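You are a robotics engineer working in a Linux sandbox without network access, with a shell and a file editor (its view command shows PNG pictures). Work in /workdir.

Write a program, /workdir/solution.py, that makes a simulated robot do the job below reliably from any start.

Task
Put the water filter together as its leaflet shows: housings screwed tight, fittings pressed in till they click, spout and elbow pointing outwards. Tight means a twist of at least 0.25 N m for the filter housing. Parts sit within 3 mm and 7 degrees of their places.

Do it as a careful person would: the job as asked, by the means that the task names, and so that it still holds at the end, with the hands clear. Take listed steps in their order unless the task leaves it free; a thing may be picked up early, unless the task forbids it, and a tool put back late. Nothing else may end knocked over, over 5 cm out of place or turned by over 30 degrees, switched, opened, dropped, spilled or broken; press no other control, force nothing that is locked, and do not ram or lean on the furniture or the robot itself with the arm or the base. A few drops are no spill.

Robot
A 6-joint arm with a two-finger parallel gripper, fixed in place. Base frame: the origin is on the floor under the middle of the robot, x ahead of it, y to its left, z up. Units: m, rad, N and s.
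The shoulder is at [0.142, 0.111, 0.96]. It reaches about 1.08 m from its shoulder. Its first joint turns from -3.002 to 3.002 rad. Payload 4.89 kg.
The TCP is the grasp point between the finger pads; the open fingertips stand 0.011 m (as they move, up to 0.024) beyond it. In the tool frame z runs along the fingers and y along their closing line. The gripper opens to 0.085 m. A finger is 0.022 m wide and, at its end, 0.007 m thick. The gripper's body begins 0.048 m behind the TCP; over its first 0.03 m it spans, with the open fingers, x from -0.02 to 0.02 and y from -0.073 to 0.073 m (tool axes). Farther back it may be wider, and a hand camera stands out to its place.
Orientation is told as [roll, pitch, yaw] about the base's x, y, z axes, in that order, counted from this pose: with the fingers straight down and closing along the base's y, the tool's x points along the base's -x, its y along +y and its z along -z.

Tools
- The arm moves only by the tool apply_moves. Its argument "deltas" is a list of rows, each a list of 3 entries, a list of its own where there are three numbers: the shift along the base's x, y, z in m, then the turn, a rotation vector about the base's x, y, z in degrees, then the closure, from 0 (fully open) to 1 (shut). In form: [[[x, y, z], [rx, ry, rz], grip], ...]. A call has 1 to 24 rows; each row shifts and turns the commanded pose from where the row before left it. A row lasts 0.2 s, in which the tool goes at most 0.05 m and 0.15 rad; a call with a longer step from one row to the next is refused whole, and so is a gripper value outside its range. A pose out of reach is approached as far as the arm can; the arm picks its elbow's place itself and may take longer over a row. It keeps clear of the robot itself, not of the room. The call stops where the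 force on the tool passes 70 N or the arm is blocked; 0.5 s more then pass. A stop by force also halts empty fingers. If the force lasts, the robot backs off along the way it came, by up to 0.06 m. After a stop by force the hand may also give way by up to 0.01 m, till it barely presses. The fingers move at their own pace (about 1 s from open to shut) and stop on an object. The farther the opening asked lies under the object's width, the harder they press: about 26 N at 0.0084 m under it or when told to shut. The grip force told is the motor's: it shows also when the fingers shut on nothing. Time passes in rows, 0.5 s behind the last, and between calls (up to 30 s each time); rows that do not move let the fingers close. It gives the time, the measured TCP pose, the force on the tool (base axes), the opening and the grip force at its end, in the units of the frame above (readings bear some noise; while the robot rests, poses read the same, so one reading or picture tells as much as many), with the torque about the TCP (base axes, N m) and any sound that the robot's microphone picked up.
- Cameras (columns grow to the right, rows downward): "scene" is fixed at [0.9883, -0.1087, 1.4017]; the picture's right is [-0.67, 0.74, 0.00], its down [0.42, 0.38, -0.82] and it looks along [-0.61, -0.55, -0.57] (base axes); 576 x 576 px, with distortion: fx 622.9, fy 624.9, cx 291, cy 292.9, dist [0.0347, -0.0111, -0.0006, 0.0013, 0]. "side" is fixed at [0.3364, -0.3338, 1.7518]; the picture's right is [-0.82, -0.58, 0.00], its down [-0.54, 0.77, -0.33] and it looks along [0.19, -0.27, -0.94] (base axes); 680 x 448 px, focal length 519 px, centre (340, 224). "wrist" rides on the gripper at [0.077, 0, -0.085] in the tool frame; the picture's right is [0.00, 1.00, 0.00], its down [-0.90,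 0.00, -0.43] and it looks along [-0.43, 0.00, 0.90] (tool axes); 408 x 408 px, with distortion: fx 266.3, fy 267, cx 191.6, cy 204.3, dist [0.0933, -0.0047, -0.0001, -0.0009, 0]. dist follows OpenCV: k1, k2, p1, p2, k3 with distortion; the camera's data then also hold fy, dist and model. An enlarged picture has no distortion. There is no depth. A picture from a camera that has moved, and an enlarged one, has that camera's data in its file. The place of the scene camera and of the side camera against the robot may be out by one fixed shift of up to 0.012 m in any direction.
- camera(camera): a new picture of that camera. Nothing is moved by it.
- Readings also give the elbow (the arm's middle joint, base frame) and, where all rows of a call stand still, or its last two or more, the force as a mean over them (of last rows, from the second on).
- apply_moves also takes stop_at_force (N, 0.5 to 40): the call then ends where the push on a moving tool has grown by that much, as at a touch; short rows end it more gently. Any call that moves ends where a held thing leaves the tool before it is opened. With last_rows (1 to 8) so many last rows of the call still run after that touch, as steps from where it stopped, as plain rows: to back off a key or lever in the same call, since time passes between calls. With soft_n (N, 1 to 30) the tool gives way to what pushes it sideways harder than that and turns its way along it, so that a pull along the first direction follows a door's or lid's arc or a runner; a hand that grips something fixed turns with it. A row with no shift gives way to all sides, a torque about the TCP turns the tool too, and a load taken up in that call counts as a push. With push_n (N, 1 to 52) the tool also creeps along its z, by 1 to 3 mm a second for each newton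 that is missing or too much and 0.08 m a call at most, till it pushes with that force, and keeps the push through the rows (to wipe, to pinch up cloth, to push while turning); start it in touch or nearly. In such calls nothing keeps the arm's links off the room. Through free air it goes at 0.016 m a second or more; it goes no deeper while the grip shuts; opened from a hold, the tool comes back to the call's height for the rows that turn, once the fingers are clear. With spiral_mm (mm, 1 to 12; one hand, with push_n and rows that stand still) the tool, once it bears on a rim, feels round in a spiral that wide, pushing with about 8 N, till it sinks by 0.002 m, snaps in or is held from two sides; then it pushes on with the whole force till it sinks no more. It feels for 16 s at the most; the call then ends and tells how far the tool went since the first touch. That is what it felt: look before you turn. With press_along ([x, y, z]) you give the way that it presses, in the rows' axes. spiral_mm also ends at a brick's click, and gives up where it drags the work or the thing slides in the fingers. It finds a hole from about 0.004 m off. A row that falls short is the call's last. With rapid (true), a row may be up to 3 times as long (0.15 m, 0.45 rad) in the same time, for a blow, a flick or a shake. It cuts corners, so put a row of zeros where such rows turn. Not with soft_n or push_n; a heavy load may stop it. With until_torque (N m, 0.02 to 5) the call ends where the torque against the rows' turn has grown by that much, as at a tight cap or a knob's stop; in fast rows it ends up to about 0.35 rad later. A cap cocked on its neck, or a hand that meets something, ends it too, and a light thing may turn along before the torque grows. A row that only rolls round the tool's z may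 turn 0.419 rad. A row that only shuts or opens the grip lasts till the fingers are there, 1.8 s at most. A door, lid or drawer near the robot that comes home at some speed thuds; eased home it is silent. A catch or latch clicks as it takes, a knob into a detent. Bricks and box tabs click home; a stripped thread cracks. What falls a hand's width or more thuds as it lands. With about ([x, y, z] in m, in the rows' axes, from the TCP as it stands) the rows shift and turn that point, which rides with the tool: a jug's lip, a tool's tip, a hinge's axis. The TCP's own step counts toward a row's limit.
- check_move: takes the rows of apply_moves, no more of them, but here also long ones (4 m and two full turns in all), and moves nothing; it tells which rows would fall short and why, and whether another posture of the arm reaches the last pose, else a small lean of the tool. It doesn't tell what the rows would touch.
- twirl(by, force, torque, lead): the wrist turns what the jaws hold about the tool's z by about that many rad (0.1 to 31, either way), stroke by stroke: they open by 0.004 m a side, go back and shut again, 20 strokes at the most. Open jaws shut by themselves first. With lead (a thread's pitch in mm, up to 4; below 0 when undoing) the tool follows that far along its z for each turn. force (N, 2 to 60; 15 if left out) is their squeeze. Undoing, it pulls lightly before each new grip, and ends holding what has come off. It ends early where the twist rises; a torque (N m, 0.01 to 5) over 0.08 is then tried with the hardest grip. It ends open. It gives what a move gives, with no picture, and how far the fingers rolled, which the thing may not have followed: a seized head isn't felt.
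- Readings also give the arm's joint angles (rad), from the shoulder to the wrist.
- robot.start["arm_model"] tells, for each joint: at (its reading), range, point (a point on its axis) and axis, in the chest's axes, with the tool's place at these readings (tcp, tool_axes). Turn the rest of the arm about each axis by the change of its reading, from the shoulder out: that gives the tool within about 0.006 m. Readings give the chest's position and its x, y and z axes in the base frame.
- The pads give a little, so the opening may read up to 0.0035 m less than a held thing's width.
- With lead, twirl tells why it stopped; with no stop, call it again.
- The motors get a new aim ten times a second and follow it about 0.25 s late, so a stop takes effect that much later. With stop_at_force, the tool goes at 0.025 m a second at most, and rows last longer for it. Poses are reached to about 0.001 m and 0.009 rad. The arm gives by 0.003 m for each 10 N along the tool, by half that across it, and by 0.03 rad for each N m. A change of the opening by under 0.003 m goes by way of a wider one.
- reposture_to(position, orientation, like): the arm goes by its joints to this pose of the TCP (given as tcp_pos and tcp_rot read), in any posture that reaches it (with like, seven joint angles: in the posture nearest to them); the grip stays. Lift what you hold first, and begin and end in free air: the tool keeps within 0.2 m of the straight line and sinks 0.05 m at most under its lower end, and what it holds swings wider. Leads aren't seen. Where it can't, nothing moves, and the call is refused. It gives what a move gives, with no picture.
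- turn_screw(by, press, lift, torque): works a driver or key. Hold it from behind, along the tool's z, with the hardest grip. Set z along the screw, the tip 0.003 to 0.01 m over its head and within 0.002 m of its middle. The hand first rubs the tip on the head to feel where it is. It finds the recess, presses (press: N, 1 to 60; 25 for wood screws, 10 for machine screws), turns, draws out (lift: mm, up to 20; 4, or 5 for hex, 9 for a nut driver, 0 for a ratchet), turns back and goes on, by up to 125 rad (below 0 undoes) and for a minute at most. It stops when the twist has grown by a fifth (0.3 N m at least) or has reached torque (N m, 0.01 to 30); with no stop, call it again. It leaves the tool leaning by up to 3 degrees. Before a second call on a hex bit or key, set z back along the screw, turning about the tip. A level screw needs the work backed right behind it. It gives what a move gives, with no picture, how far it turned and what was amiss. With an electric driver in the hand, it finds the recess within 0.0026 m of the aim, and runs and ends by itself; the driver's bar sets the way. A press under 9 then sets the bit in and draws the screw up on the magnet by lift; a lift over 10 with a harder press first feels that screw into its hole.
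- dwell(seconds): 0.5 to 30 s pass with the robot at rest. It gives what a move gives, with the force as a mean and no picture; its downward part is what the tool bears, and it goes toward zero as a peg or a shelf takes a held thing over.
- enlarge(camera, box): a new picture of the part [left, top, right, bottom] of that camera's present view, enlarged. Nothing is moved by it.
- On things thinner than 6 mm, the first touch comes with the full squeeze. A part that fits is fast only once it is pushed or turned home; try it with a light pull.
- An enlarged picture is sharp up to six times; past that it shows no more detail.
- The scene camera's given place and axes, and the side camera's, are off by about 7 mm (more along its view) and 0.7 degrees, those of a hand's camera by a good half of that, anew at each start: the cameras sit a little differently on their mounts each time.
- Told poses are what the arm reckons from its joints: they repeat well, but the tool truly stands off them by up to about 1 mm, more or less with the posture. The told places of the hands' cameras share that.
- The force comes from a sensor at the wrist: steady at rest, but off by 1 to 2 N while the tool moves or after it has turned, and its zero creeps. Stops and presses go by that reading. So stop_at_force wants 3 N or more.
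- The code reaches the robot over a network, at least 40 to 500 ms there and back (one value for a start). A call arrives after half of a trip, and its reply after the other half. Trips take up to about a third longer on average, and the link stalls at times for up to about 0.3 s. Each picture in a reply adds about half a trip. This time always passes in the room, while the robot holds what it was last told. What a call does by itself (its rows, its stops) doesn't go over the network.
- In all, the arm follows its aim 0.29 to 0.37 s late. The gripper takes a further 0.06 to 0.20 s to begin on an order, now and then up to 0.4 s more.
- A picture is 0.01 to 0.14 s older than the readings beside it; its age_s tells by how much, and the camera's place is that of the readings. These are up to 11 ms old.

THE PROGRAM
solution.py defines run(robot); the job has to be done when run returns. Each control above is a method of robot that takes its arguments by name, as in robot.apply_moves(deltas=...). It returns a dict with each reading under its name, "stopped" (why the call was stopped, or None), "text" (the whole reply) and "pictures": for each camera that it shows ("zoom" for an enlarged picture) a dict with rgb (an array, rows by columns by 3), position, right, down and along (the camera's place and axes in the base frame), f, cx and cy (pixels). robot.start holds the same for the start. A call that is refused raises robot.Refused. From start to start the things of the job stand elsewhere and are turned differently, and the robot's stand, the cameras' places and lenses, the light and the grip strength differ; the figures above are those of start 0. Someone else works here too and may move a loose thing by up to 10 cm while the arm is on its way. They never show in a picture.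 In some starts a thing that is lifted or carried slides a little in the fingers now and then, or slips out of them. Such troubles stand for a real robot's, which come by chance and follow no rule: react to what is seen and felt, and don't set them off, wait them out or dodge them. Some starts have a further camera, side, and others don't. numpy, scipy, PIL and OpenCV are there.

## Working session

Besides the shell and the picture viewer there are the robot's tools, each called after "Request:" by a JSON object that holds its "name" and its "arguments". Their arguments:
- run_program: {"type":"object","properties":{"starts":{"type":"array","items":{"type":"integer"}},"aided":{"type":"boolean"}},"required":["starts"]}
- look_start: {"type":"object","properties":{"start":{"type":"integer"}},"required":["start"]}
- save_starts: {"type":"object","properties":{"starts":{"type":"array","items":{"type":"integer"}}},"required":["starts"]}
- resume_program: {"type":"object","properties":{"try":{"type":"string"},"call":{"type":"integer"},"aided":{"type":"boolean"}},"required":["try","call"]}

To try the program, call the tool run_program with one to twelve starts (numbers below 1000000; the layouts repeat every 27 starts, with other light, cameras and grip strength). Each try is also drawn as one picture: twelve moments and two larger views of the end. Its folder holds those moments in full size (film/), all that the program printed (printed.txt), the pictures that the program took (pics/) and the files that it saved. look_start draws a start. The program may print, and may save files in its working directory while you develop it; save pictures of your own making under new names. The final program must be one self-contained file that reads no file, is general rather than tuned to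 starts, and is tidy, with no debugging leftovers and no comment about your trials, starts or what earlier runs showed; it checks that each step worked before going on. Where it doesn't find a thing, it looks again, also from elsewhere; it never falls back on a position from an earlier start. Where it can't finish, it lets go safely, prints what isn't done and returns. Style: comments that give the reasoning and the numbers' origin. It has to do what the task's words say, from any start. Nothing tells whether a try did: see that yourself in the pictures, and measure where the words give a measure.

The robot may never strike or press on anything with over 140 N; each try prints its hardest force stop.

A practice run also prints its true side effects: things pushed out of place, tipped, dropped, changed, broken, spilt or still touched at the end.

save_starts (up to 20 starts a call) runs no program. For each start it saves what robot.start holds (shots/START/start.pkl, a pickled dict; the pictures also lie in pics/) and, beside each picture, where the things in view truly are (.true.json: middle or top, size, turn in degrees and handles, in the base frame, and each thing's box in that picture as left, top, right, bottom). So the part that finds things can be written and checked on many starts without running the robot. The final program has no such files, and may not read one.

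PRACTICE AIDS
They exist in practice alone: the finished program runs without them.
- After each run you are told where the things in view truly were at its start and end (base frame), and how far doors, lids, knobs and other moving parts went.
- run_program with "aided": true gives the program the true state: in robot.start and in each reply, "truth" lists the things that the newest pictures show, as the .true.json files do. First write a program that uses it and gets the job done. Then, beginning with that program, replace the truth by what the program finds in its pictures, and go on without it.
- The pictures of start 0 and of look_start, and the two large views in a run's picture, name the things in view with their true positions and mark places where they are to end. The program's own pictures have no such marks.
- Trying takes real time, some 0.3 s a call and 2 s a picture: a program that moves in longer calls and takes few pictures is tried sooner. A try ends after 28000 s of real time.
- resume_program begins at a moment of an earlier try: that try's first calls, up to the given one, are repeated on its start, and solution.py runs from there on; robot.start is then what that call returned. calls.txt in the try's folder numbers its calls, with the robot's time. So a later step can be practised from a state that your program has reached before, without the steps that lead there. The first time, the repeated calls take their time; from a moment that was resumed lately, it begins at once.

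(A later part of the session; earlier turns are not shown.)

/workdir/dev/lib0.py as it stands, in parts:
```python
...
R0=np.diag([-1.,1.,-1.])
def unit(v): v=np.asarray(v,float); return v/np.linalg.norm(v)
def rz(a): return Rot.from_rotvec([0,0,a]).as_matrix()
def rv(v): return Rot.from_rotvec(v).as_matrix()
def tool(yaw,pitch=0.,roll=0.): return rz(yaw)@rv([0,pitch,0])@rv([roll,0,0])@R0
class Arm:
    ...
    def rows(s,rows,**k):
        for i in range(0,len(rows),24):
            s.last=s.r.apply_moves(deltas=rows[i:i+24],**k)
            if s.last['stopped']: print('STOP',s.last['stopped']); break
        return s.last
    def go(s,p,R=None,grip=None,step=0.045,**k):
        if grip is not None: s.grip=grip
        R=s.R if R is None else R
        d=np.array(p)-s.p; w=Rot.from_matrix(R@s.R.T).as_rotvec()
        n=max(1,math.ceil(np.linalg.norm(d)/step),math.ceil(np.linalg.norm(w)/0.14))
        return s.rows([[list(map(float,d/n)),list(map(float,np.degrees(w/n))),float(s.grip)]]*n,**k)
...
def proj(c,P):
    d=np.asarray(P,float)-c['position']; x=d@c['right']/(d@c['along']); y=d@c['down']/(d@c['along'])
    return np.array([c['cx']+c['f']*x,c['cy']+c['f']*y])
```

```bash
cd /workdir; ls runs runs/005_start0/pics | head -60; python3 - <<'E'
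from PIL import Image
import glob
fs=sorted(glob.glob('runs/005_start0/pics/*zoom.png'))[:6]
W=Image.new('RGB',(576*3,576*2))
for i,f in enumerate(fs): W.paste(Image.open(f),(576*(i%3),576*(i//3)))
W.save('m.png')
E
grep -E "^g" runs/005_start0/printed.txt | cut -c1-200
```

```text
runs:
002_start0
004_start0
005_start0

runs/005_start0/pics:
000_scene.json
000_scene.png
000_side.json
000_side.png
000_wrist.json
000_wrist.png
004_zoom.json
004_zoom.png
010_zoom.json
010_zoom.png
011_zoom.json
011_zoom.png
015_zoom.json
015_zoom.png
019_zoom.json
019_zoom.png
022_zoom.json
022_zoom.png
026_zoom.json
026_zoom.png
030_zoom.json
030_zoom.png
033_zoom.json
033_zoom.png
038_zoom.json
038_zoom.png
042_zoom.json
042_zoom.png
045_zoom.json
045_zoom.png
049_zoom.json
049_zoom.png
052_zoom.json
052_zoom.png
056_zoom.json
056_zoom.png
059_zoom.json
059_zoom.png
063_zoom.json
063_zoom.png
gside t 6.0 p [0.5755, -0.4298, 0.9798] r [0.59, 0.002, -0.908] F [-1.3, 2.7, -0.8] T [-0.25, -0.25, -0.22] open 0.0853 0.0 {'mean force': [-1.76, 2.57, -0.65], "joints allow a turn about the tool's z
gside 6.5 ['stopped', 'text', '2.82 times; it has an f, cx and cy of its own', 'pictures']
gside t 10.0 p [0.5762, -0.4293, 0.9799] r [0.59, 0.002, -0.908] F [-1.6, 2.2, -0.5] T [-0.2, -0.27, -0.21] open 0.0428 0.0 {'mean force': [-1.55, 2.39, -0.66], "joints allow a turn about the tool's z
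gside t 13.6 p [0.577, -0.43, 0.9802] r [0.59, -0.007, -0.908] F [-1.3, 2.5, -0.7] T [-0.23, -0.25, -0.22] open 0.0 19.0 {'mean force': [-1.5, 2.52, -0.68], "joints allow a turn about the tool's z of"
gside 14.1 ['stopped', 'text', '2.82 times; it has an f, cx and cy of its own', 'pictures']
gside 16.3 ['stopped', 'text', '1.55 times; it has an f, cx and cy of its own', 'pictures']
gfront t 19.7 p [0.576, -0.4296, 0.9803] r [-0.003, 0.59, -2.485] F [-3.1, 3.4, -1.7] T [-0.27, -0.55, -0.31] open 0.0853 0.1 {'mean force': [-2.81, 3.51, -1.52], "joints allow a turn about the tool's
gfront 22.3 ['stopped', 'text', '2.82 times; it has an f, cx and cy of its own', 'pictures']
gfront t 23.6 p [0.576, -0.4296, 0.9803] r [-0.003, 0.59, -2.485] F [-2.7, 3.3, -1.5] T [-0.25, -0.49, -0.29] open 0.0428 0.1 {'mean force': [-2.8, 3.52, -1.56], "joints allow a turn about the tool's 
gfront 27.2 ['stopped', 'text', '2.82 times; it has an f, cx and cy of its own', 'pictures']
gfront t 27.6 p [0.576, -0.4295, 0.9804] r [-0.003, 0.59, -2.484] F [-2.7, 3.7, -1.7] T [-0.3, -0.48, -0.33] open 0.0 20.7 {'mean force': [-2.55, 3.57, -1.67], "joints allow a turn about the tool's z 
gfront 31.4 ['stopped', 'text', '2.82 times; it has an f, cx and cy of its own', 'pictures']
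```

View /workdir/m.png

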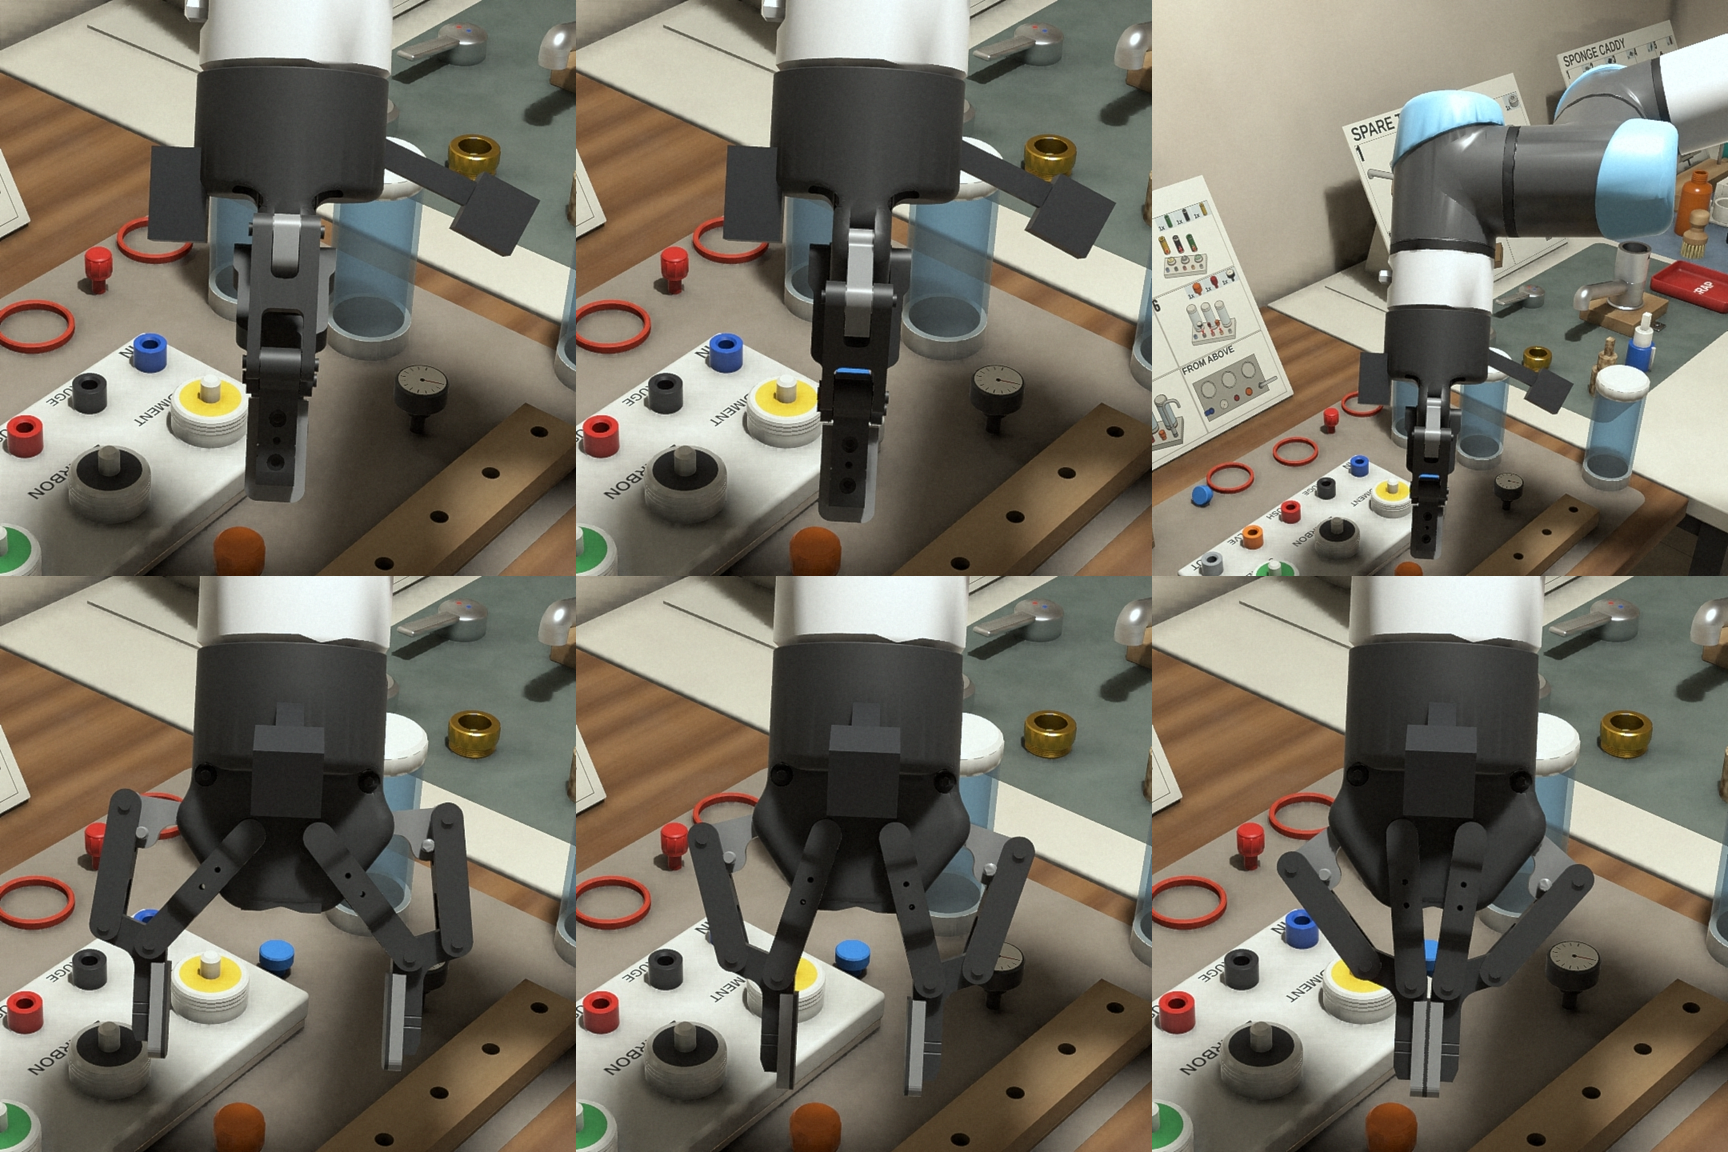

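```bash
cd /workdir; cat >> dev/lib0.py <<'E'
Z=np.array([0,0,1.])
SH=np.array([.06,0,.96]); L1,L2,D4,D5,D6=.425,.392,.134,.1,.2421
def ik(p,R):
    zt=R[:,2]; W=np.asarray(p)-D6*zt-SH
    q1=math.atan2(W[1],W[0])-math.asin(D4/math.hypot(W[0],W[1]))
    f=np.array([math.cos(q1),math.sin(q1),0]); u=np.cross(Z,f)
    q6=math.acos(zt@u); e=np.cross((zt-u*math.cos(q6))/math.sin(q6),u)
    phi=math.atan2(-e[2],e@f); P=W-D5*e; x,z=P@f,P[2]
    c=(x*x+z*z-L1*L1-L2*L2)/(2*L1*L2)
    if c>1: return None
    q4=math.acos(c); q2=math.atan2(x,z)-math.atan2(L2*math.sin(q4),L1+L2*c)
    return np.array([q1,q2,q4,q2+q4-phi,q6,math.atan2(R[:,0]@np.cross(e,zt),-R[:,0]@e)])
def fk(q):
    f=np.array([math.cos(q[0]),math.sin(q[0]),0]); u=np.cross(Z,f)
    P=SH+L1*(f*math.sin(q[1])+Z*math.cos(q[1]))+L2*(f*math.sin(q[1]+q[2])+Z*math.cos(q[1]+q[2]))
    phi=q[1]+q[2]-q[3]; e=f*math.cos(phi)-Z*math.sin(phi)
    zt=u*math.cos(q[4])-np.cross(e,u)*math.sin(q[4]); xt=-e*math.cos(q[5])+np.cross(e,zt)*math.sin(q[5])
    return P+D4*u+D5*e+D6*zt,np.column_stack([xt,np.cross(zt,xt),zt])
def jgo(s,p,R):
    q0=ik(s.p,s.R); q1=ik(p,R)
    if q1 is None or abs(q1[5])>3 or q1[2]<.15: print('NO IK',q1); return False
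    n=2
    while True:
        P=[fk(q0+(q1-q0)*k/n) for k in range(n+1)]
        d=[(b[0]-a[0],Rot.from_matrix(b[1]@a[1].T).as_rotvec()) for a,b in zip(P,P[1:])]
        if max(max(np.linalg.norm(a)/.048,np.linalg.norm(b)/.145) for a,b in d)<=1: break
        n+=1
    s.rows([[a.tolist(),np.degrees(b).tolist(),float(s.grip)] for a,b in d]); return True
Arm.jgo=jgo
E
python3 - <<'E'
import sys; sys.path.insert(0,'/workdir/dev')
from lib0 import *
for s in range(0,17,3):
    st=pickle.load(open(f'/workdir/shots/{s}/start.pkl','rb')); a=Arm(type('R',(),{'start':st}))
    q=ik(a.p,a.R); print(np.round(q-np.delete(st['joint angles'],2),4), np.round(fk(q)[0]-a.p,5), st['arm_model']['range'][-1], st['arm_model']['point'][0])
    c=st['pictures']['wrist']; print('   ',np.round(a.R.T@(c['position']-a.p),4),np.round(a.R.T@c['along'],4),np.round(a.R.T@c['right'],4),c['f'],c['fy'],c['cx'],c['cy'],c['dist'],c['rgb'].shape,c['model'])
E
cat > solution.py <<'E'
import sys,os; sys.path.insert(0,'/workdir/dev')
from lib0 import *
def run(robot):
    a=Arm(robot); t0=time.time()
    out=[]
    def shot(name,P,half,cam='wrist'):
        R=a.R; c=dict(robot.start['pictures']['wrist']); Rs=Rot.from_euler('xyz',robot.start['tcp_rot']).as_matrix()@R0
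        c['position']=a.p+R@Rs.T@(c['position']-np.array(robot.start['tcp_pos']))
        for k in('right','down','along'): c[k]=R@Rs.T@c[k]
        u=proj(c,P); h=min(204,half*c['f']/((np.array(P)-c['position'])@c['along'])); u=np.clip(u,h,408-h)
        z=robot.enlarge(camera=cam,box=[int(u[0]-h),int(u[1]-h),int(u[0]-h)+int(2*h),int(u[1]-h)+int(2*h)])
        a.rows([[[0,0,0],[0,0,0],a.grip]]); 
        out.append((name,z['pictures']['zoom'],a.last['tcp_pos'],a.last['tcp_rot'],a.last['opening'],a.last['joint angles']))
        print('   after',a.last['tcp_pos'],a.last['tcp_rot'], np.round(a.R.T@(z['pictures']['zoom']['position']-a.p),4))
        pickle.dump(out,open('views.pkl','wb'))
    def view(name,P,yaw,pitch,dist,half):
        R=tool(math.radians(yaw),math.radians(pitch))
        al=R@unit([-.429,0,.9033]); cam=np.array(P)-al*dist
        p=cam-R@np.array([.077,0,-.085])
        z=max(p[2],0.93)
        if ik([p[0],p[1],z],R) is None: print('skip',name); return
        if a.p[2]<z-.01: a.go([*a.p[:2],min(z,.95)])
        if not a.jgo([p[0],p[1],z],R): return
        if z>p[2]: a.go(p,R)
        print(name,np.round(p,4),a.last['tcp_pos'],a.last['tcp_rot'])
        shot(name,P,half)
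    a.jgo([.45,-.55,1.0],tool(-1.57)); print(a.last['tcp_pos'],a.last['tcp_rot'])
    for k in range(2): a.rows([[[0,0,0],[0,0,0],0]]); print('zero',a.last['tcp_pos'],a.last['tcp_rot'])
    for d in (.0002,-.0002):
      for k in range(7): a.rows([[[d,0,0],[0,0,0],0]]); print(d,a.last['tcp_pos'],a.last['tcp_rot'])
    for d in (.001,-.001,.005,-.005,.02,-.02):
      for k in range(2): a.rows([[[d,d,d],[0,0,0],0]]); print(d,a.last['tcp_pos'],a.last['tcp_rot'])
    B=[.462,-.661,.78]
    view('b',B,-90,0,.30,.15)
    view('b',B,-30,0,.28,.15)
    view('b',B,30,0,.28,.15)
    view('b',B,80,0,.28,.15)
    view('b',B,-160,0,.28,.15)
    view('b',B,-90,-35,.30,.15)
    view('neck',[.462,-.635,.785],-90,-40,.22,.04)
    view('neck',[.462,-.635,.785],-90,10,.2,.04)
    view('port',[.35,-.70,.78],-90,10,.2,.025)
    view('port',[.35,-.70,.78],-90,-30,.2,.025)
    view('seal',[.35,-.812,.745],-90,-5,.22,.035)
    view('rack',[.44,-.49,.76],-90,20,.30,.19)
    view('rack',[.44,-.49,.76],-90,-30,.30,.19)
    view('rackh',[.44,-.49,.76],-90,25,.20,.03)
    view('spout',[.58,-.83,.85],-90,-35,.38,.13)
    view('spout',[.58,-.83,.85],-40,-35,.38,.13)
    view('spout',[.58,-.83,.85],-120,-15,.40,.13)
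E
```

```text
[-0.0003  0.0002  0.0007 -0.0001 -0.0002 -0.0003] [0. 0. 0.] [-3.05433, 3.05433] [0.06, 0.0, 0.0]
    [ 0.0773 -0.0003 -0.0844] [-4.290e-01  1.000e-04  9.033e-01] [ 2.e-04  1.e+00 -1.e-04] 266.3 267.0 191.6 204.3 [ 0.0933 -0.0047 -0.0001 -0.0009  0.    ] (408, 408, 3) radial
[-0.     -0.0006  0.0007 -0.0019 -0.0002 -0.    ] [-0.  0.  0.] [-3.05433, 3.05433] [0.06, 0.0, 0.0]
    [ 0.0761 -0.0007 -0.0841] [-0.4293  0.      0.9032] [9.e-04 1.e+00 4.e-04] 266.3 267.0 191.6 204.3 [ 0.0933 -0.0047 -0.0001 -0.0009  0.    ] (408, 408, 3) radial
[ 0.0008  0.0002  0.0008 -0.0009 -0.0002  0.0008] [-0.  0. -0.] [-3.05433, 3.05433] [0.06, 0.0, 0.0]
    [ 0.0767  0.0002 -0.0844] [-4.305e-01 -1.000e-04  9.026e-01] [5.e-04 1.e+00 3.e-04] 266.3 267.0 191.6 204.3 [ 0.0933 -0.0047 -0.0001 -0.0009  0.    ] (408, 408, 3) radial
[-0.      0.0012 -0.0008 -0.0016 -0.0002 -0.    ] [0. 0. 0.] [-3.05433, 3.05433] [0.06, 0.0, 0.0]
    [ 0.077  -0.0003 -0.0844] [-4.290e-01 -8.000e-04  9.033e-01] [-3.e-04  1.e+00  8.e-04] 266.3 267.0 191.6 204.3 [ 0.0933 -0.0047 -0.0001 -0.0009  0.    ] (408, 408, 3) radial
[ 0.0007 -0.0015 -0.0003 -0.0009 -0.0002 -0.0013] [0. 0. 0.] [-3.05433, 3.05433] [0.06, 0.0, 0.0]
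    [ 0.077  -0.0004 -0.0841] [-0.4303 -0.0016  0.9027] [-7.0e-04  1.0e+00  1.4e-03] 266.3 267.0 191.6 204.3 [ 0.0933 -0.0047 -0.0001 -0.0009  0.    ] (408, 408, 3) radial
[ 0.0002  0.0007 -0.0004 -0.0004 -0.0013 -0.0018] [-0. -0.  0.] [-3.05433, 3.05433] [0.06, 0.0, 0.0]
    [ 0.0774 -0.0004 -0.0847] [-4.313e-01 -4.000e-04  9.022e-01] [2.e-04 1.e+00 6.e-04] 266.3 267.0 191.6 204.3 [ 0.0933 -0.0047 -0.0001 -0.0009  0.    ] (408, 408, 3) radial
```

Request:
{"name": "run_program", "arguments": {"starts": [0]}}

```text
start 0: the program ran to its end; ended at 123 s after 94 calls; force stops 0; side effects: none; picture: runs/006_start0/film.png
truly, at the start (base frame, m): filter base middle [0.462, -0.661, 0.771], turned 1.0 degrees; housing seal middle [0.439, -0.829, 0.743], turned -57.0 degrees; sediment cartridge middle [0.626, -0.461, 0.789], turned -9.0 degrees; cartridge bung middle [0.538, -0.524, 0.749], turned 61.0 degrees; housing seal middle [0.35, -0.812, 0.743], turned -27.0 degrees; carbon cartridge middle [0.674, -0.726, 0.789], turned 112.0 degrees; cartridge bung middle [0.485, -0.821, 0.749], turned 136.0 degrees; housing seal middle [0.216, -0.825, 0.743], turned -139.0 degrees; mineral cartridge middle [0.733, -0.547, 0.789], turned -125.0 degrees; cartridge bung middle [0.297, -0.646, 0.749], turned -169.0 degrees; filter housing middle [0.135, -0.508, 0.809], turned -10.0 degrees; filter housing middle [0.204, -0.644, 0.809], turned 75.0 degrees; filter housing middle [0.226, -0.728, 0.809], turned -9.0 degrees; inlet elbow middle [0.639, -0.595, 0.749], turned -80.0 degrees; pressure meter middle [0.264, -0.56, 0.76], turned -112.0 degrees; flush stopper middle [0.287, -0.812, 0.756], turned 102.0 degrees
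truly, at the end (base frame, m): filter base middle [0.462, -0.661, 0.771], turned 1.0 degrees; housing seal middle [0.439, -0.829, 0.743], turned -57.0 degrees; sediment cartridge middle [0.626, -0.461, 0.789], turned -9.0 degrees; cartridge bung middle [0.538, -0.524, 0.749], turned 61.0 degrees; housing seal middle [0.35, -0.812, 0.743], turned -27.0 degrees; carbon cartridge middle [0.674, -0.726, 0.789], turned 112.0 degrees; cartridge bung middle [0.485, -0.821, 0.749], turned 136.0 degrees; housing seal middle [0.216, -0.825, 0.743], turned -139.0 degrees; mineral cartridge middle [0.733, -0.547, 0.789], turned -125.0 degrees; cartridge bung middle [0.297, -0.646, 0.749], turned -169.0 degrees; filter housing middle [0.135, -0.508, 0.809], turned -10.0 degrees; filter housing middle [0.204, -0.644, 0.809], turned 75.0 degrees; filter housing middle [0.226, -0.728, 0.809], turned -9.0 degrees; inlet elbow middle [0.639, -0.595, 0.749], turned -80.0 degrees; pressure meter middle [0.264, -0.56, 0.76], turned -112.0 degrees; flush stopper middle [0.287, -0.812, 0.756], turned 102.0 degrees
 0.004, -1.569] [ 0.0762 -0.0006 -0.0844]
b [ 0.4247 -0.6394  0.9479] [0.4249, -0.6404, 0.9479] [0.002, -0.004, -0.525]
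   after [0.4251, -0.6402, 0.9481] [0.0, -0.004, -0.527] [ 0.0772 -0.0006 -0.0842]
b [ 0.4247 -0.6826  0.9479] [0.425, -0.6824, 0.948] [-0.001, 0.002, 0.522]
   after [0.425, -0.6823, 0.948] [-0.001, 0.002, 0.52] [ 0.0776  0.0003 -0.0842]
b [ 0.4545 -0.7035  0.9479] [0.4544, -0.7025, 0.9473] [0.002, 0.002, 1.4]
   after [0.4543, -0.7026, 0.9474] [0.002, 0.002, 1.396] [ 0.0773  0.0004 -0.0844]
b [ 0.5025 -0.6463  0.9479] [0.5022, -0.6462, 0.9477] [-0.009, -0.002, -2.794]
   after [0.5022, -0.6464, 0.9473] [-0.009, -0.002, -2.791] [ 0.076   0.     -0.0846]
b [ 0.462  -0.512   0.9027] [0.4615, -0.5127, 0.9023] [-0.002, -0.607, -1.576]
   after [0.4615, -0.5126, 0.9022] [-0.002, -0.607, -1.576] [ 0.0768 -0.0003 -0.0845]
neck [ 0.462  -0.5486  0.8609] [0.4624, -0.5487, 0.8612] [0.003, -0.7, -1.573]
   after [0.4624, -0.5486, 0.8613] [0.002, -0.698, -1.571] [ 0.077  -0.0005 -0.0844]
neck [ 0.462  -0.6429  0.8807] [0.4626, -0.6424, 0.8814] [0.002, 0.18, -1.574]
   after [0.4626, -0.6423, 0.8809] [0.002, 0.178, -1.574] [ 0.0764 -0.0007 -0.0844]
port [ 0.35   -0.7079  0.8757] [0.3504, -0.7078, 0.8761] [0.003, 0.176, -1.574]
   after [0.3503, -0.7077, 0.8761] [0.003, 0.176, -1.574] [ 0.0764 -0.0001 -0.0845]
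port [ 0.35   -0.6445  0.8584] [0.3498, -0.6442, 0.8586] [-0.004, -0.518, -1.567]
   after [0.3497, -0.6445, 0.8581] [-0.004, -0.516, -1.567] [ 0.0769 -0.0006 -0.0841]
seal [ 0.35   -0.7848  0.8568] [0.35, -0.7849, 0.8566] [0.002, -0.091, -1.571]
   after [0.35, -0.7849, 0.8567] [0.002, -0.091, -1.571] [ 0.0768 -0.0007 -0.0846]
rack [ 0.44   -0.505   0.9525] [0.44, -0.5054, 0.9525] [0.0, 0.351, -1.567]
   after [0.44, -0.5055, 0.9525] [0.0, 0.352, -1.567] [ 0.0768 -0.0006 -0.0842]
rack [ 0.44   -0.3522  0.8952] [0.4406, -0.3521, 0.8945] [0.002, -0.522, -1.573]
   after [0.4406, -0.352, 0.8948] [0.002, -0.522, -1.573] [ 0.0767 -0.0004 -0.0843]
rackh [ 0.44   -0.5225  0.8504] [0.4399, -0.5227, 0.8504] [0.004, 0.44, -1.571]
   after [0.4399, -0.5223, 0.8504] [0.004, 0.438, -1.571] [ 0.0764 -0.0002 -0.0844]
spout [ 0.58   -0.6114  1.0122] [0.5801, -0.6111, 1.0125] [0.002, -0.605, -1.573]
   after [0.5804, -0.6115, 1.0123] [-0.002, -0.607, -1.569] [ 0.0767 -0.0003 -0.0845]
spout [ 0.4125 -0.6895  1.0122] [0.4125, -0.6896, 1.0122] [-0.003, -0.618, -0.696]
   after [0.4126, -0.6895, 1.0122] [-0.004, -0.616, -0.698] [ 0.0773 -0.0007 -0.0846]
skip spout
```

```bash
cd /workdir; head -31 runs/006_start0/printed.txt; python3 - <<'E'
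import pickle,numpy as np
from PIL import Image
o=pickle.load(open('runs/006_start0/views.pkl','rb'))
W=Image.new('RGB',(408*4,408*4))
for i,v in enumerate(o): W.paste(Image.fromarray(v[1]['rgb']),(408*(i%4),408*(i//4)))
W.save('m.png')
E
```

```text
[0.4502, -0.5505, 1.0002] [0.005, 0.0, -1.571]
zero [0.4503, -0.55, 1.0001] [0.003, -0.002, -1.569]
zero [0.4503, -0.55, 1.0001] [0.003, -0.002, -1.569]
0.0002 [0.4504, -0.55, 1.0001] [0.003, -0.002, -1.569]
0.0002 [0.4503, -0.55, 1.0001] [0.003, -0.002, -1.569]
0.0002 [0.4503, -0.55, 1.0001] [0.003, -0.002, -1.569]
0.0002 [0.4503, -0.55, 1.0001] [0.003, -0.002, -1.569]
0.0002 [0.4503, -0.55, 1.0001] [0.003, -0.002, -1.569]
0.0002 [0.4516, -0.55, 1.0003] [0.003, -0.002, -1.569]
0.0002 [0.4516, -0.55, 1.0002] [0.003, -0.002, -1.569]
-0.0002 [0.4516, -0.55, 1.0002] [0.003, -0.002, -1.569]
-0.0002 [0.4516, -0.55, 1.0002] [0.003, -0.002, -1.569]
-0.0002 [0.4502, -0.55, 1.0003] [0.003, -0.002, -1.569]
-0.0002 [0.4504, -0.55, 1.0002] [0.003, -0.002, -1.569]
-0.0002 [0.4504, -0.55, 1.0002] [0.003, -0.002, -1.569]
-0.0002 [0.4504, -0.55, 1.0002] [0.003, -0.002, -1.569]
-0.0002 [0.4504, -0.55, 1.0002] [0.003, -0.002, -1.569]
0.001 [0.4513, -0.5492, 1.0011] [0.003, -0.002, -1.569]
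0.001 [0.4513, -0.5477, 1.0022] [0.003, -0.002, -1.569]
-0.001 [0.4513, -0.5494, 1.0011] [0.003, -0.002, -1.569]
-0.001 [0.4506, -0.5497, 1.0001] [0.003, -0.002, -1.569]
0.005 [0.4544, -0.5448, 1.0054] [0.003, -0.002, -1.569]
0.005 [0.4598, -0.54, 1.0101] [0.003, -0.002, -1.569]
-0.005 [0.4543, -0.5449, 1.0051] [0.003, 0.0, -1.569]
-0.005 [0.4502, -0.5503, 1.0001] [0.003, -0.002, -1.569]
0.02 [0.47, -0.5296, 1.02] [0.002, -0.002, -1.569]
0.02 [0.4897, -0.5098, 1.0397] [0.002, -0.004, -1.569]
-0.02 [0.4698, -0.5295, 1.0197] [0.005, 0.0, -1.569]
-0.02 [0.4499, -0.5498, 1.0005] [0.005, 0.0, -1.569]
b [ 0.462  -0.6093  0.966 ] [0.4616, -0.6096, 0.9653] [-0.003, 0.007, -1.569]
   after [0.4617, -0.6092, 0.9654] [-0.002, 0.004, -1.569] [ 0.0762 -0.0006 -0.0844]
```

View /workdir/m.png

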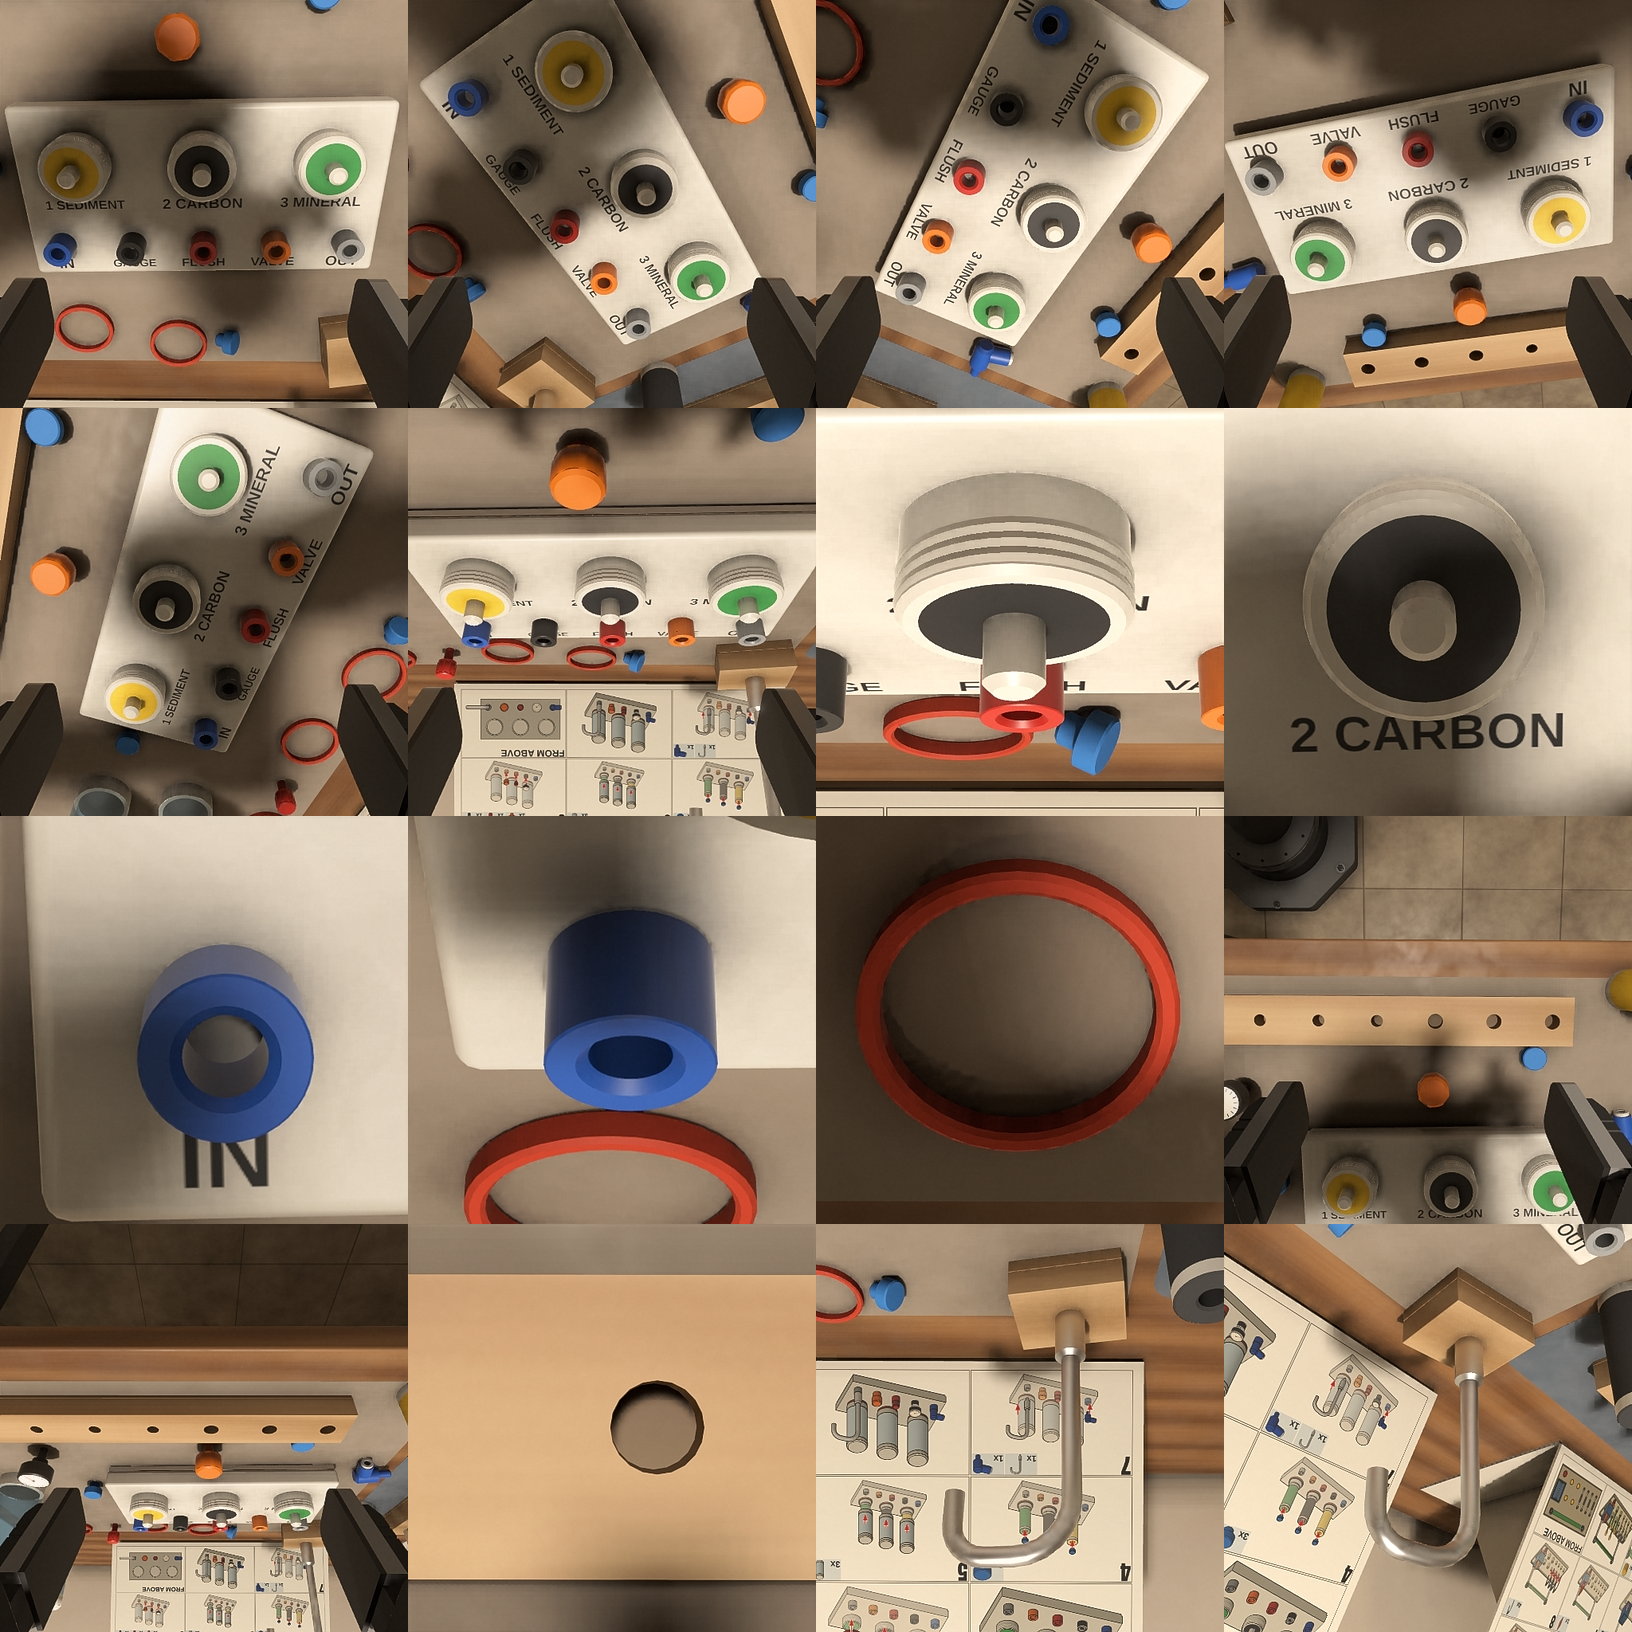

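```bash
cd /workdir; cat > dev/meas.py <<'E'
import sys; sys.path.insert(0,'/workdir/dev')
from lib0 import *
import cv2
from scipy.optimize import least_squares
class Pic:
    def __init__(s,d):
        s.rgb=d['rgb']; s.pos=np.array(d['position']); A=np.column_stack([d['right'],d['down'],d['along']]); u,_,vt=np.linalg.svd(A); s.ax=u@vt
        s.f=d['f']; s.c=np.array([d['cx'],d['cy']])
        L=np.log(cv2.GaussianBlur(s.rgb.astype(np.float32),(0,0),0.7)+15)
        F=np.dstack([.8*L.mean(2),L[...,0]-L[...,1],L[...,2]-L[...,1]])
        gx=cv2.Sobel(F,-1,1,0)/8; gy=cv2.Sobel(F,-1,0,1)/8
        s.A=(gx*gx-gy*gy).sum(2); s.B=2*(gx*gy).sum(2)
    def proj(s,P,cal=np.zeros(6)):
        q=((P-s.pos)@s.ax-cal[:3])@rv(cal[3:]); return s.c+s.f*q[...,:2]/q[...,2:]
    def ray(s,u,cal=np.zeros(6)):
        return s.pos+s.ax@cal[:3], s.ax@rv(cal[3:])@np.append((np.array(u)-s.c)/s.f,1)
    def onz(s,u,z,cal=np.zeros(6)):
        o,d=s.ray(u,cal); return o+d*(z-o[2])/d[2]
    def edges(s,u,n,L):
        t=np.arange(-L,L+.01,.5); X=(u[:,None]+t[None,:,None]*n[:,None]).astype(np.float32)
        a=cv2.remap(s.A,X[...,0],X[...,1],cv2.INTER_LINEAR); b=cv2.remap(s.B,X[...,0],X[...,1],cv2.INTER_LINEAR)
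        m=np.sqrt(np.maximum(0,a*(n[:,:1]**2-n[:,1:]**2)+b*2*n[:,:1]*n[:,1:]))
        k=np.argmax(m*np.exp(-(t/L)**2),1); k=np.clip(k,2,len(t)-3); i=np.arange(len(u))
        for _ in range(2): k=np.clip(k+(m[i,k+1]>m[i,k])-1*(m[i,k-1]>m[i,k]),2,len(t)-3)
        l,c,r=m[i,k-2],m[i,k],m[i,k+2]
        return t[k]+np.clip(.5*(l-r)/np.minimum(l-2*c+r,-1e-9),-1,1),c
def circ(c,r,n=48):
    a=np.linspace(0,2*np.pi,n,endpoint=False); return np.array(c)+r*np.column_stack([np.cos(a),np.sin(a),0*a])
def draw(p,curves,cal,scale=2):
    im=cv2.resize(p.rgb,None,fx=scale,fy=scale,interpolation=cv2.INTER_CUBIC)
    for C in curves:
        for u in (p.proj(C,cal)+.5)*scale-.5:
            if abs(u).max()<5000: cv2.circle(im,(int(u[0]*16),int(u[1]*16)),12,(255,0,255),-1,cv2.LINE_AA,4)
    return im
def sheet(ims,cols,fn='/workdir/m.png'):
    h,w=ims[0].shape[:2]; rows=-(-len(ims)//cols); W=np.zeros((h*rows,w*cols,3),np.uint8)
    for i,im in enumerate(ims): W[h*(i//cols):h*(i//cols+1),w*(i%cols):w*(i%cols+1)]=im
    cv2.imwrite(fn,W[...,::-1])
def tri(obs,cal):
    A=np.zeros((3,3)); b=np.zeros(3)
    for p,u in obs:
        o,d=p.ray(u,cal); d=unit(d); M=np.eye(3)-np.outer(d,d); A+=M; b+=M@o
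    return np.linalg.solve(A,b)
E
cat > dev/m1.py <<'E'
from meas import *
o=pickle.load(open('/workdir/runs/006_start0/views.pkl','rb'))
P=[Pic(v[1]) for v in o]
# hand-picked port top centres and disc centres
pts={'in':{0:(59,250),1:(56,99),2:(235,25),3:(360,119),4:(206,325),8:(225,241),9:(222,247)},
'out':{0:(350,247),1:(229,327),2:(93,290),3:(38,181),4:(323,68)},
'flush':{0:(203,250),1:(157,231),2:(152,178),3:(193,152),4:(255,221)},
'valve':{0:(276,249),1:(195,282),2:(120,240),3:(114,164),4:(287,150)},
'carb':{0:(202,174),1:(236,189),2:(238,229),3:(212,239),4:(165,196),6:(198,213),7:(198,199)},
'green':{0:(331,171),1:(293,279),2:(180,303),3:(96,261),4:(209,70)},
'yel':{0:(72,175),1:(165,72),2:(308,116),3:(337,215),4:(137,289)}}
names=list(pts)
def res(x):
    return np.concatenate([P[i].proj(x[6+3*k:9+3*k],x[:6])-u for k,n in enumerate(names) for i,u in pts[n].items()])
x0=np.concatenate([np.zeros(6)]+[tri([(P[i],u) for i,u in pts[n].items()],np.zeros(6)) for n in names])
r=least_squares(res,x0,loss='soft_l1'); print(np.round(r.x[:6],4),np.std(r.fun))
for k,n in enumerate(names): print(n,np.round(rz(-math.radians(1))@(r.x[6+3*k:9+3*k]-[.462,-.661,.74])*1000,1))
E
cd dev; python3 m1.py
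```

```text
[ 0.0006 -0.0038 -0.0014 -0.0183 -0.0006 -0.0042] 1.4638825737614838
in [-110.7  -40.7   43.3]
out [109.5 -39.   42.9]
flush [ -0.9 -39.9  44.8]
valve [ 54.6 -40.3  42.8]
carb [-1.2 27.3 47.7]
green [86.2 26.8 50.2]
yel [-89.8  25.5  46.2]
```

```bash
cd /workdir/dev; cat > m2.py <<'E'
from meas import *
np.set_printoptions(suppress=True,linewidth=200)
o=pickle.load(open('/workdir/runs/006_start0/views.pkl','rb'))
P=[Pic(v[1]) for v in o][:10]
def curves(x):
    g=x[9:]/1000; C=[]
    for k in(-1,0,1): C.append(circ([k*g[0],g[1],g[2]],g[3],40))
    for k in range(-2,3):
        C.append(circ([k*g[4],-.040,g[5]],g[6],24))
    a,b0,b1=g[7],g[8],g[9]; t=np.linspace(.05,.95,30)[:,None]
    cs=np.array([[-a,b0,g[10]],[a,b0,g[10]],[a,b1,g[10]],[-a,b1,g[10]]])
    return [c@rz(x[8]).T+[x[6],x[7],.74] for c in C]
x=np.array([0.0006,-0.0038,-0.0014,-0.0183,-0.0006,-0.0042,.461,-.661,.017, 88,26.5,48,18,55,43,9,135,-60,60,30])
for L in(8,5,3,2,2):
    obs=[]
    for i,p in enumerate(P):
        for k,C in enumerate(curves(x)):
            u=p.proj(C,x[:6]); t=np.roll(u,-1,0)-np.roll(u,1,0); n=np.column_stack([t[:,1],-t[:,0]]); n/=np.linalg.norm(n,axis=1)[:,None]
            ok=(u>5).all(1)&(u<403).all(1)
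            if k>=3: ok&=(((C-C.mean(0))@(C.mean(0)-p.pos))>0)
            if i==6 and k!=1: continue
            if ok.sum()<5: continue
            d,w=p.edges(u[ok],n[ok],L*max(1,p.f/700)); obs.append((i,k,ok,n[ok],u[ok]+d[:,None]*n[ok],np.minimum(1,w/.08)))
    def res(y):
        C=curves(y); e=y[20:].reshape(-1,3)
        return np.concatenate([((P[i].proj(C[k][ok],y[:6]+np.append(e[i]*1e-3,[0,0,0]))-t)*n).sum(1)*w for i,k,ok,n,t,w in obs]+[y[20:]/.1])
    curves0=curves
    r=least_squares(res,np.append(x[:20],np.zeros(30)),loss='cauchy',f_scale=.5,x_scale='jac'); x=r.x[:20]
    print(np.round(x,4),np.median(abs(r.fun)))
print(np.round(r.x[20:].reshape(-1,3),2))
sheet([draw(P[i],curves(x),x[:6]) for i in(0,5,6,7,8,9)],3)
np.save('cal0.npy',x[:6])
E
python3 m2.py
```

```text
[   0.0006   -0.0018    0.0024   -0.004    -0.0009   -0.0015    0.4608   -0.6611    0.0188   87.8928   26.827    46.9191   18.132    54.8682   42.337    10.2248  147.2759 -103.9763  -47.9101
  -15.184 ] 0.15586730129222678
[   0.0012   -0.0007    0.0035   -0.0012   -0.0028   -0.0007    0.4608   -0.6608    0.0174   87.3852   26.493    47.4582   18.0634   54.6029   42.975    10.2582  427.4308 -303.6014 -732.9116
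 -448.7301] 0.1154078782012711
[    0.0008    -0.0006     0.0092    -0.0016    -0.0014    -0.0018     0.4608    -0.6598     0.0188    85.594     25.1006    47.4627    17.6939    53.471     43.2749     9.9671  8593.8188 16591.9745
  8982.5975   359.0375] 0.11207780805783632
[    0.0007    -0.0003     0.0091    -0.0014    -0.0018    -0.0011     0.4609    -0.6596     0.018     85.5201    25.028     47.8165    17.6742    53.4233    43.6029     9.9549  8565.0715 16562.5332
  8947.7295   350.5592] 0.10518504350933339
[    0.0006    -0.0003     0.0091    -0.0015    -0.0014    -0.0016     0.4609    -0.6596     0.0186    85.5156    25.0273    47.8147    17.6731    53.4194    43.6363     9.9469  4885.0662 39604.8594
 -4610.7774  4822.5145] 0.10754924968450452
[[ 0.27 -0.21 -0.  ]
 [ 0.53  0.01 -0.51]
 [ 0.33 -0.   -0.02]
 [-0.    0.02  0.  ]
 [ 0.   -0.67 -0.02]
 [ 0.24 -0.05  0.02]
 [-0.02  0.    0.02]
 [-0.01  0.01 -0.  ]
 [ 0.    0.   -0.  ]
 [-0.01 -0.01  0.  ]]
```

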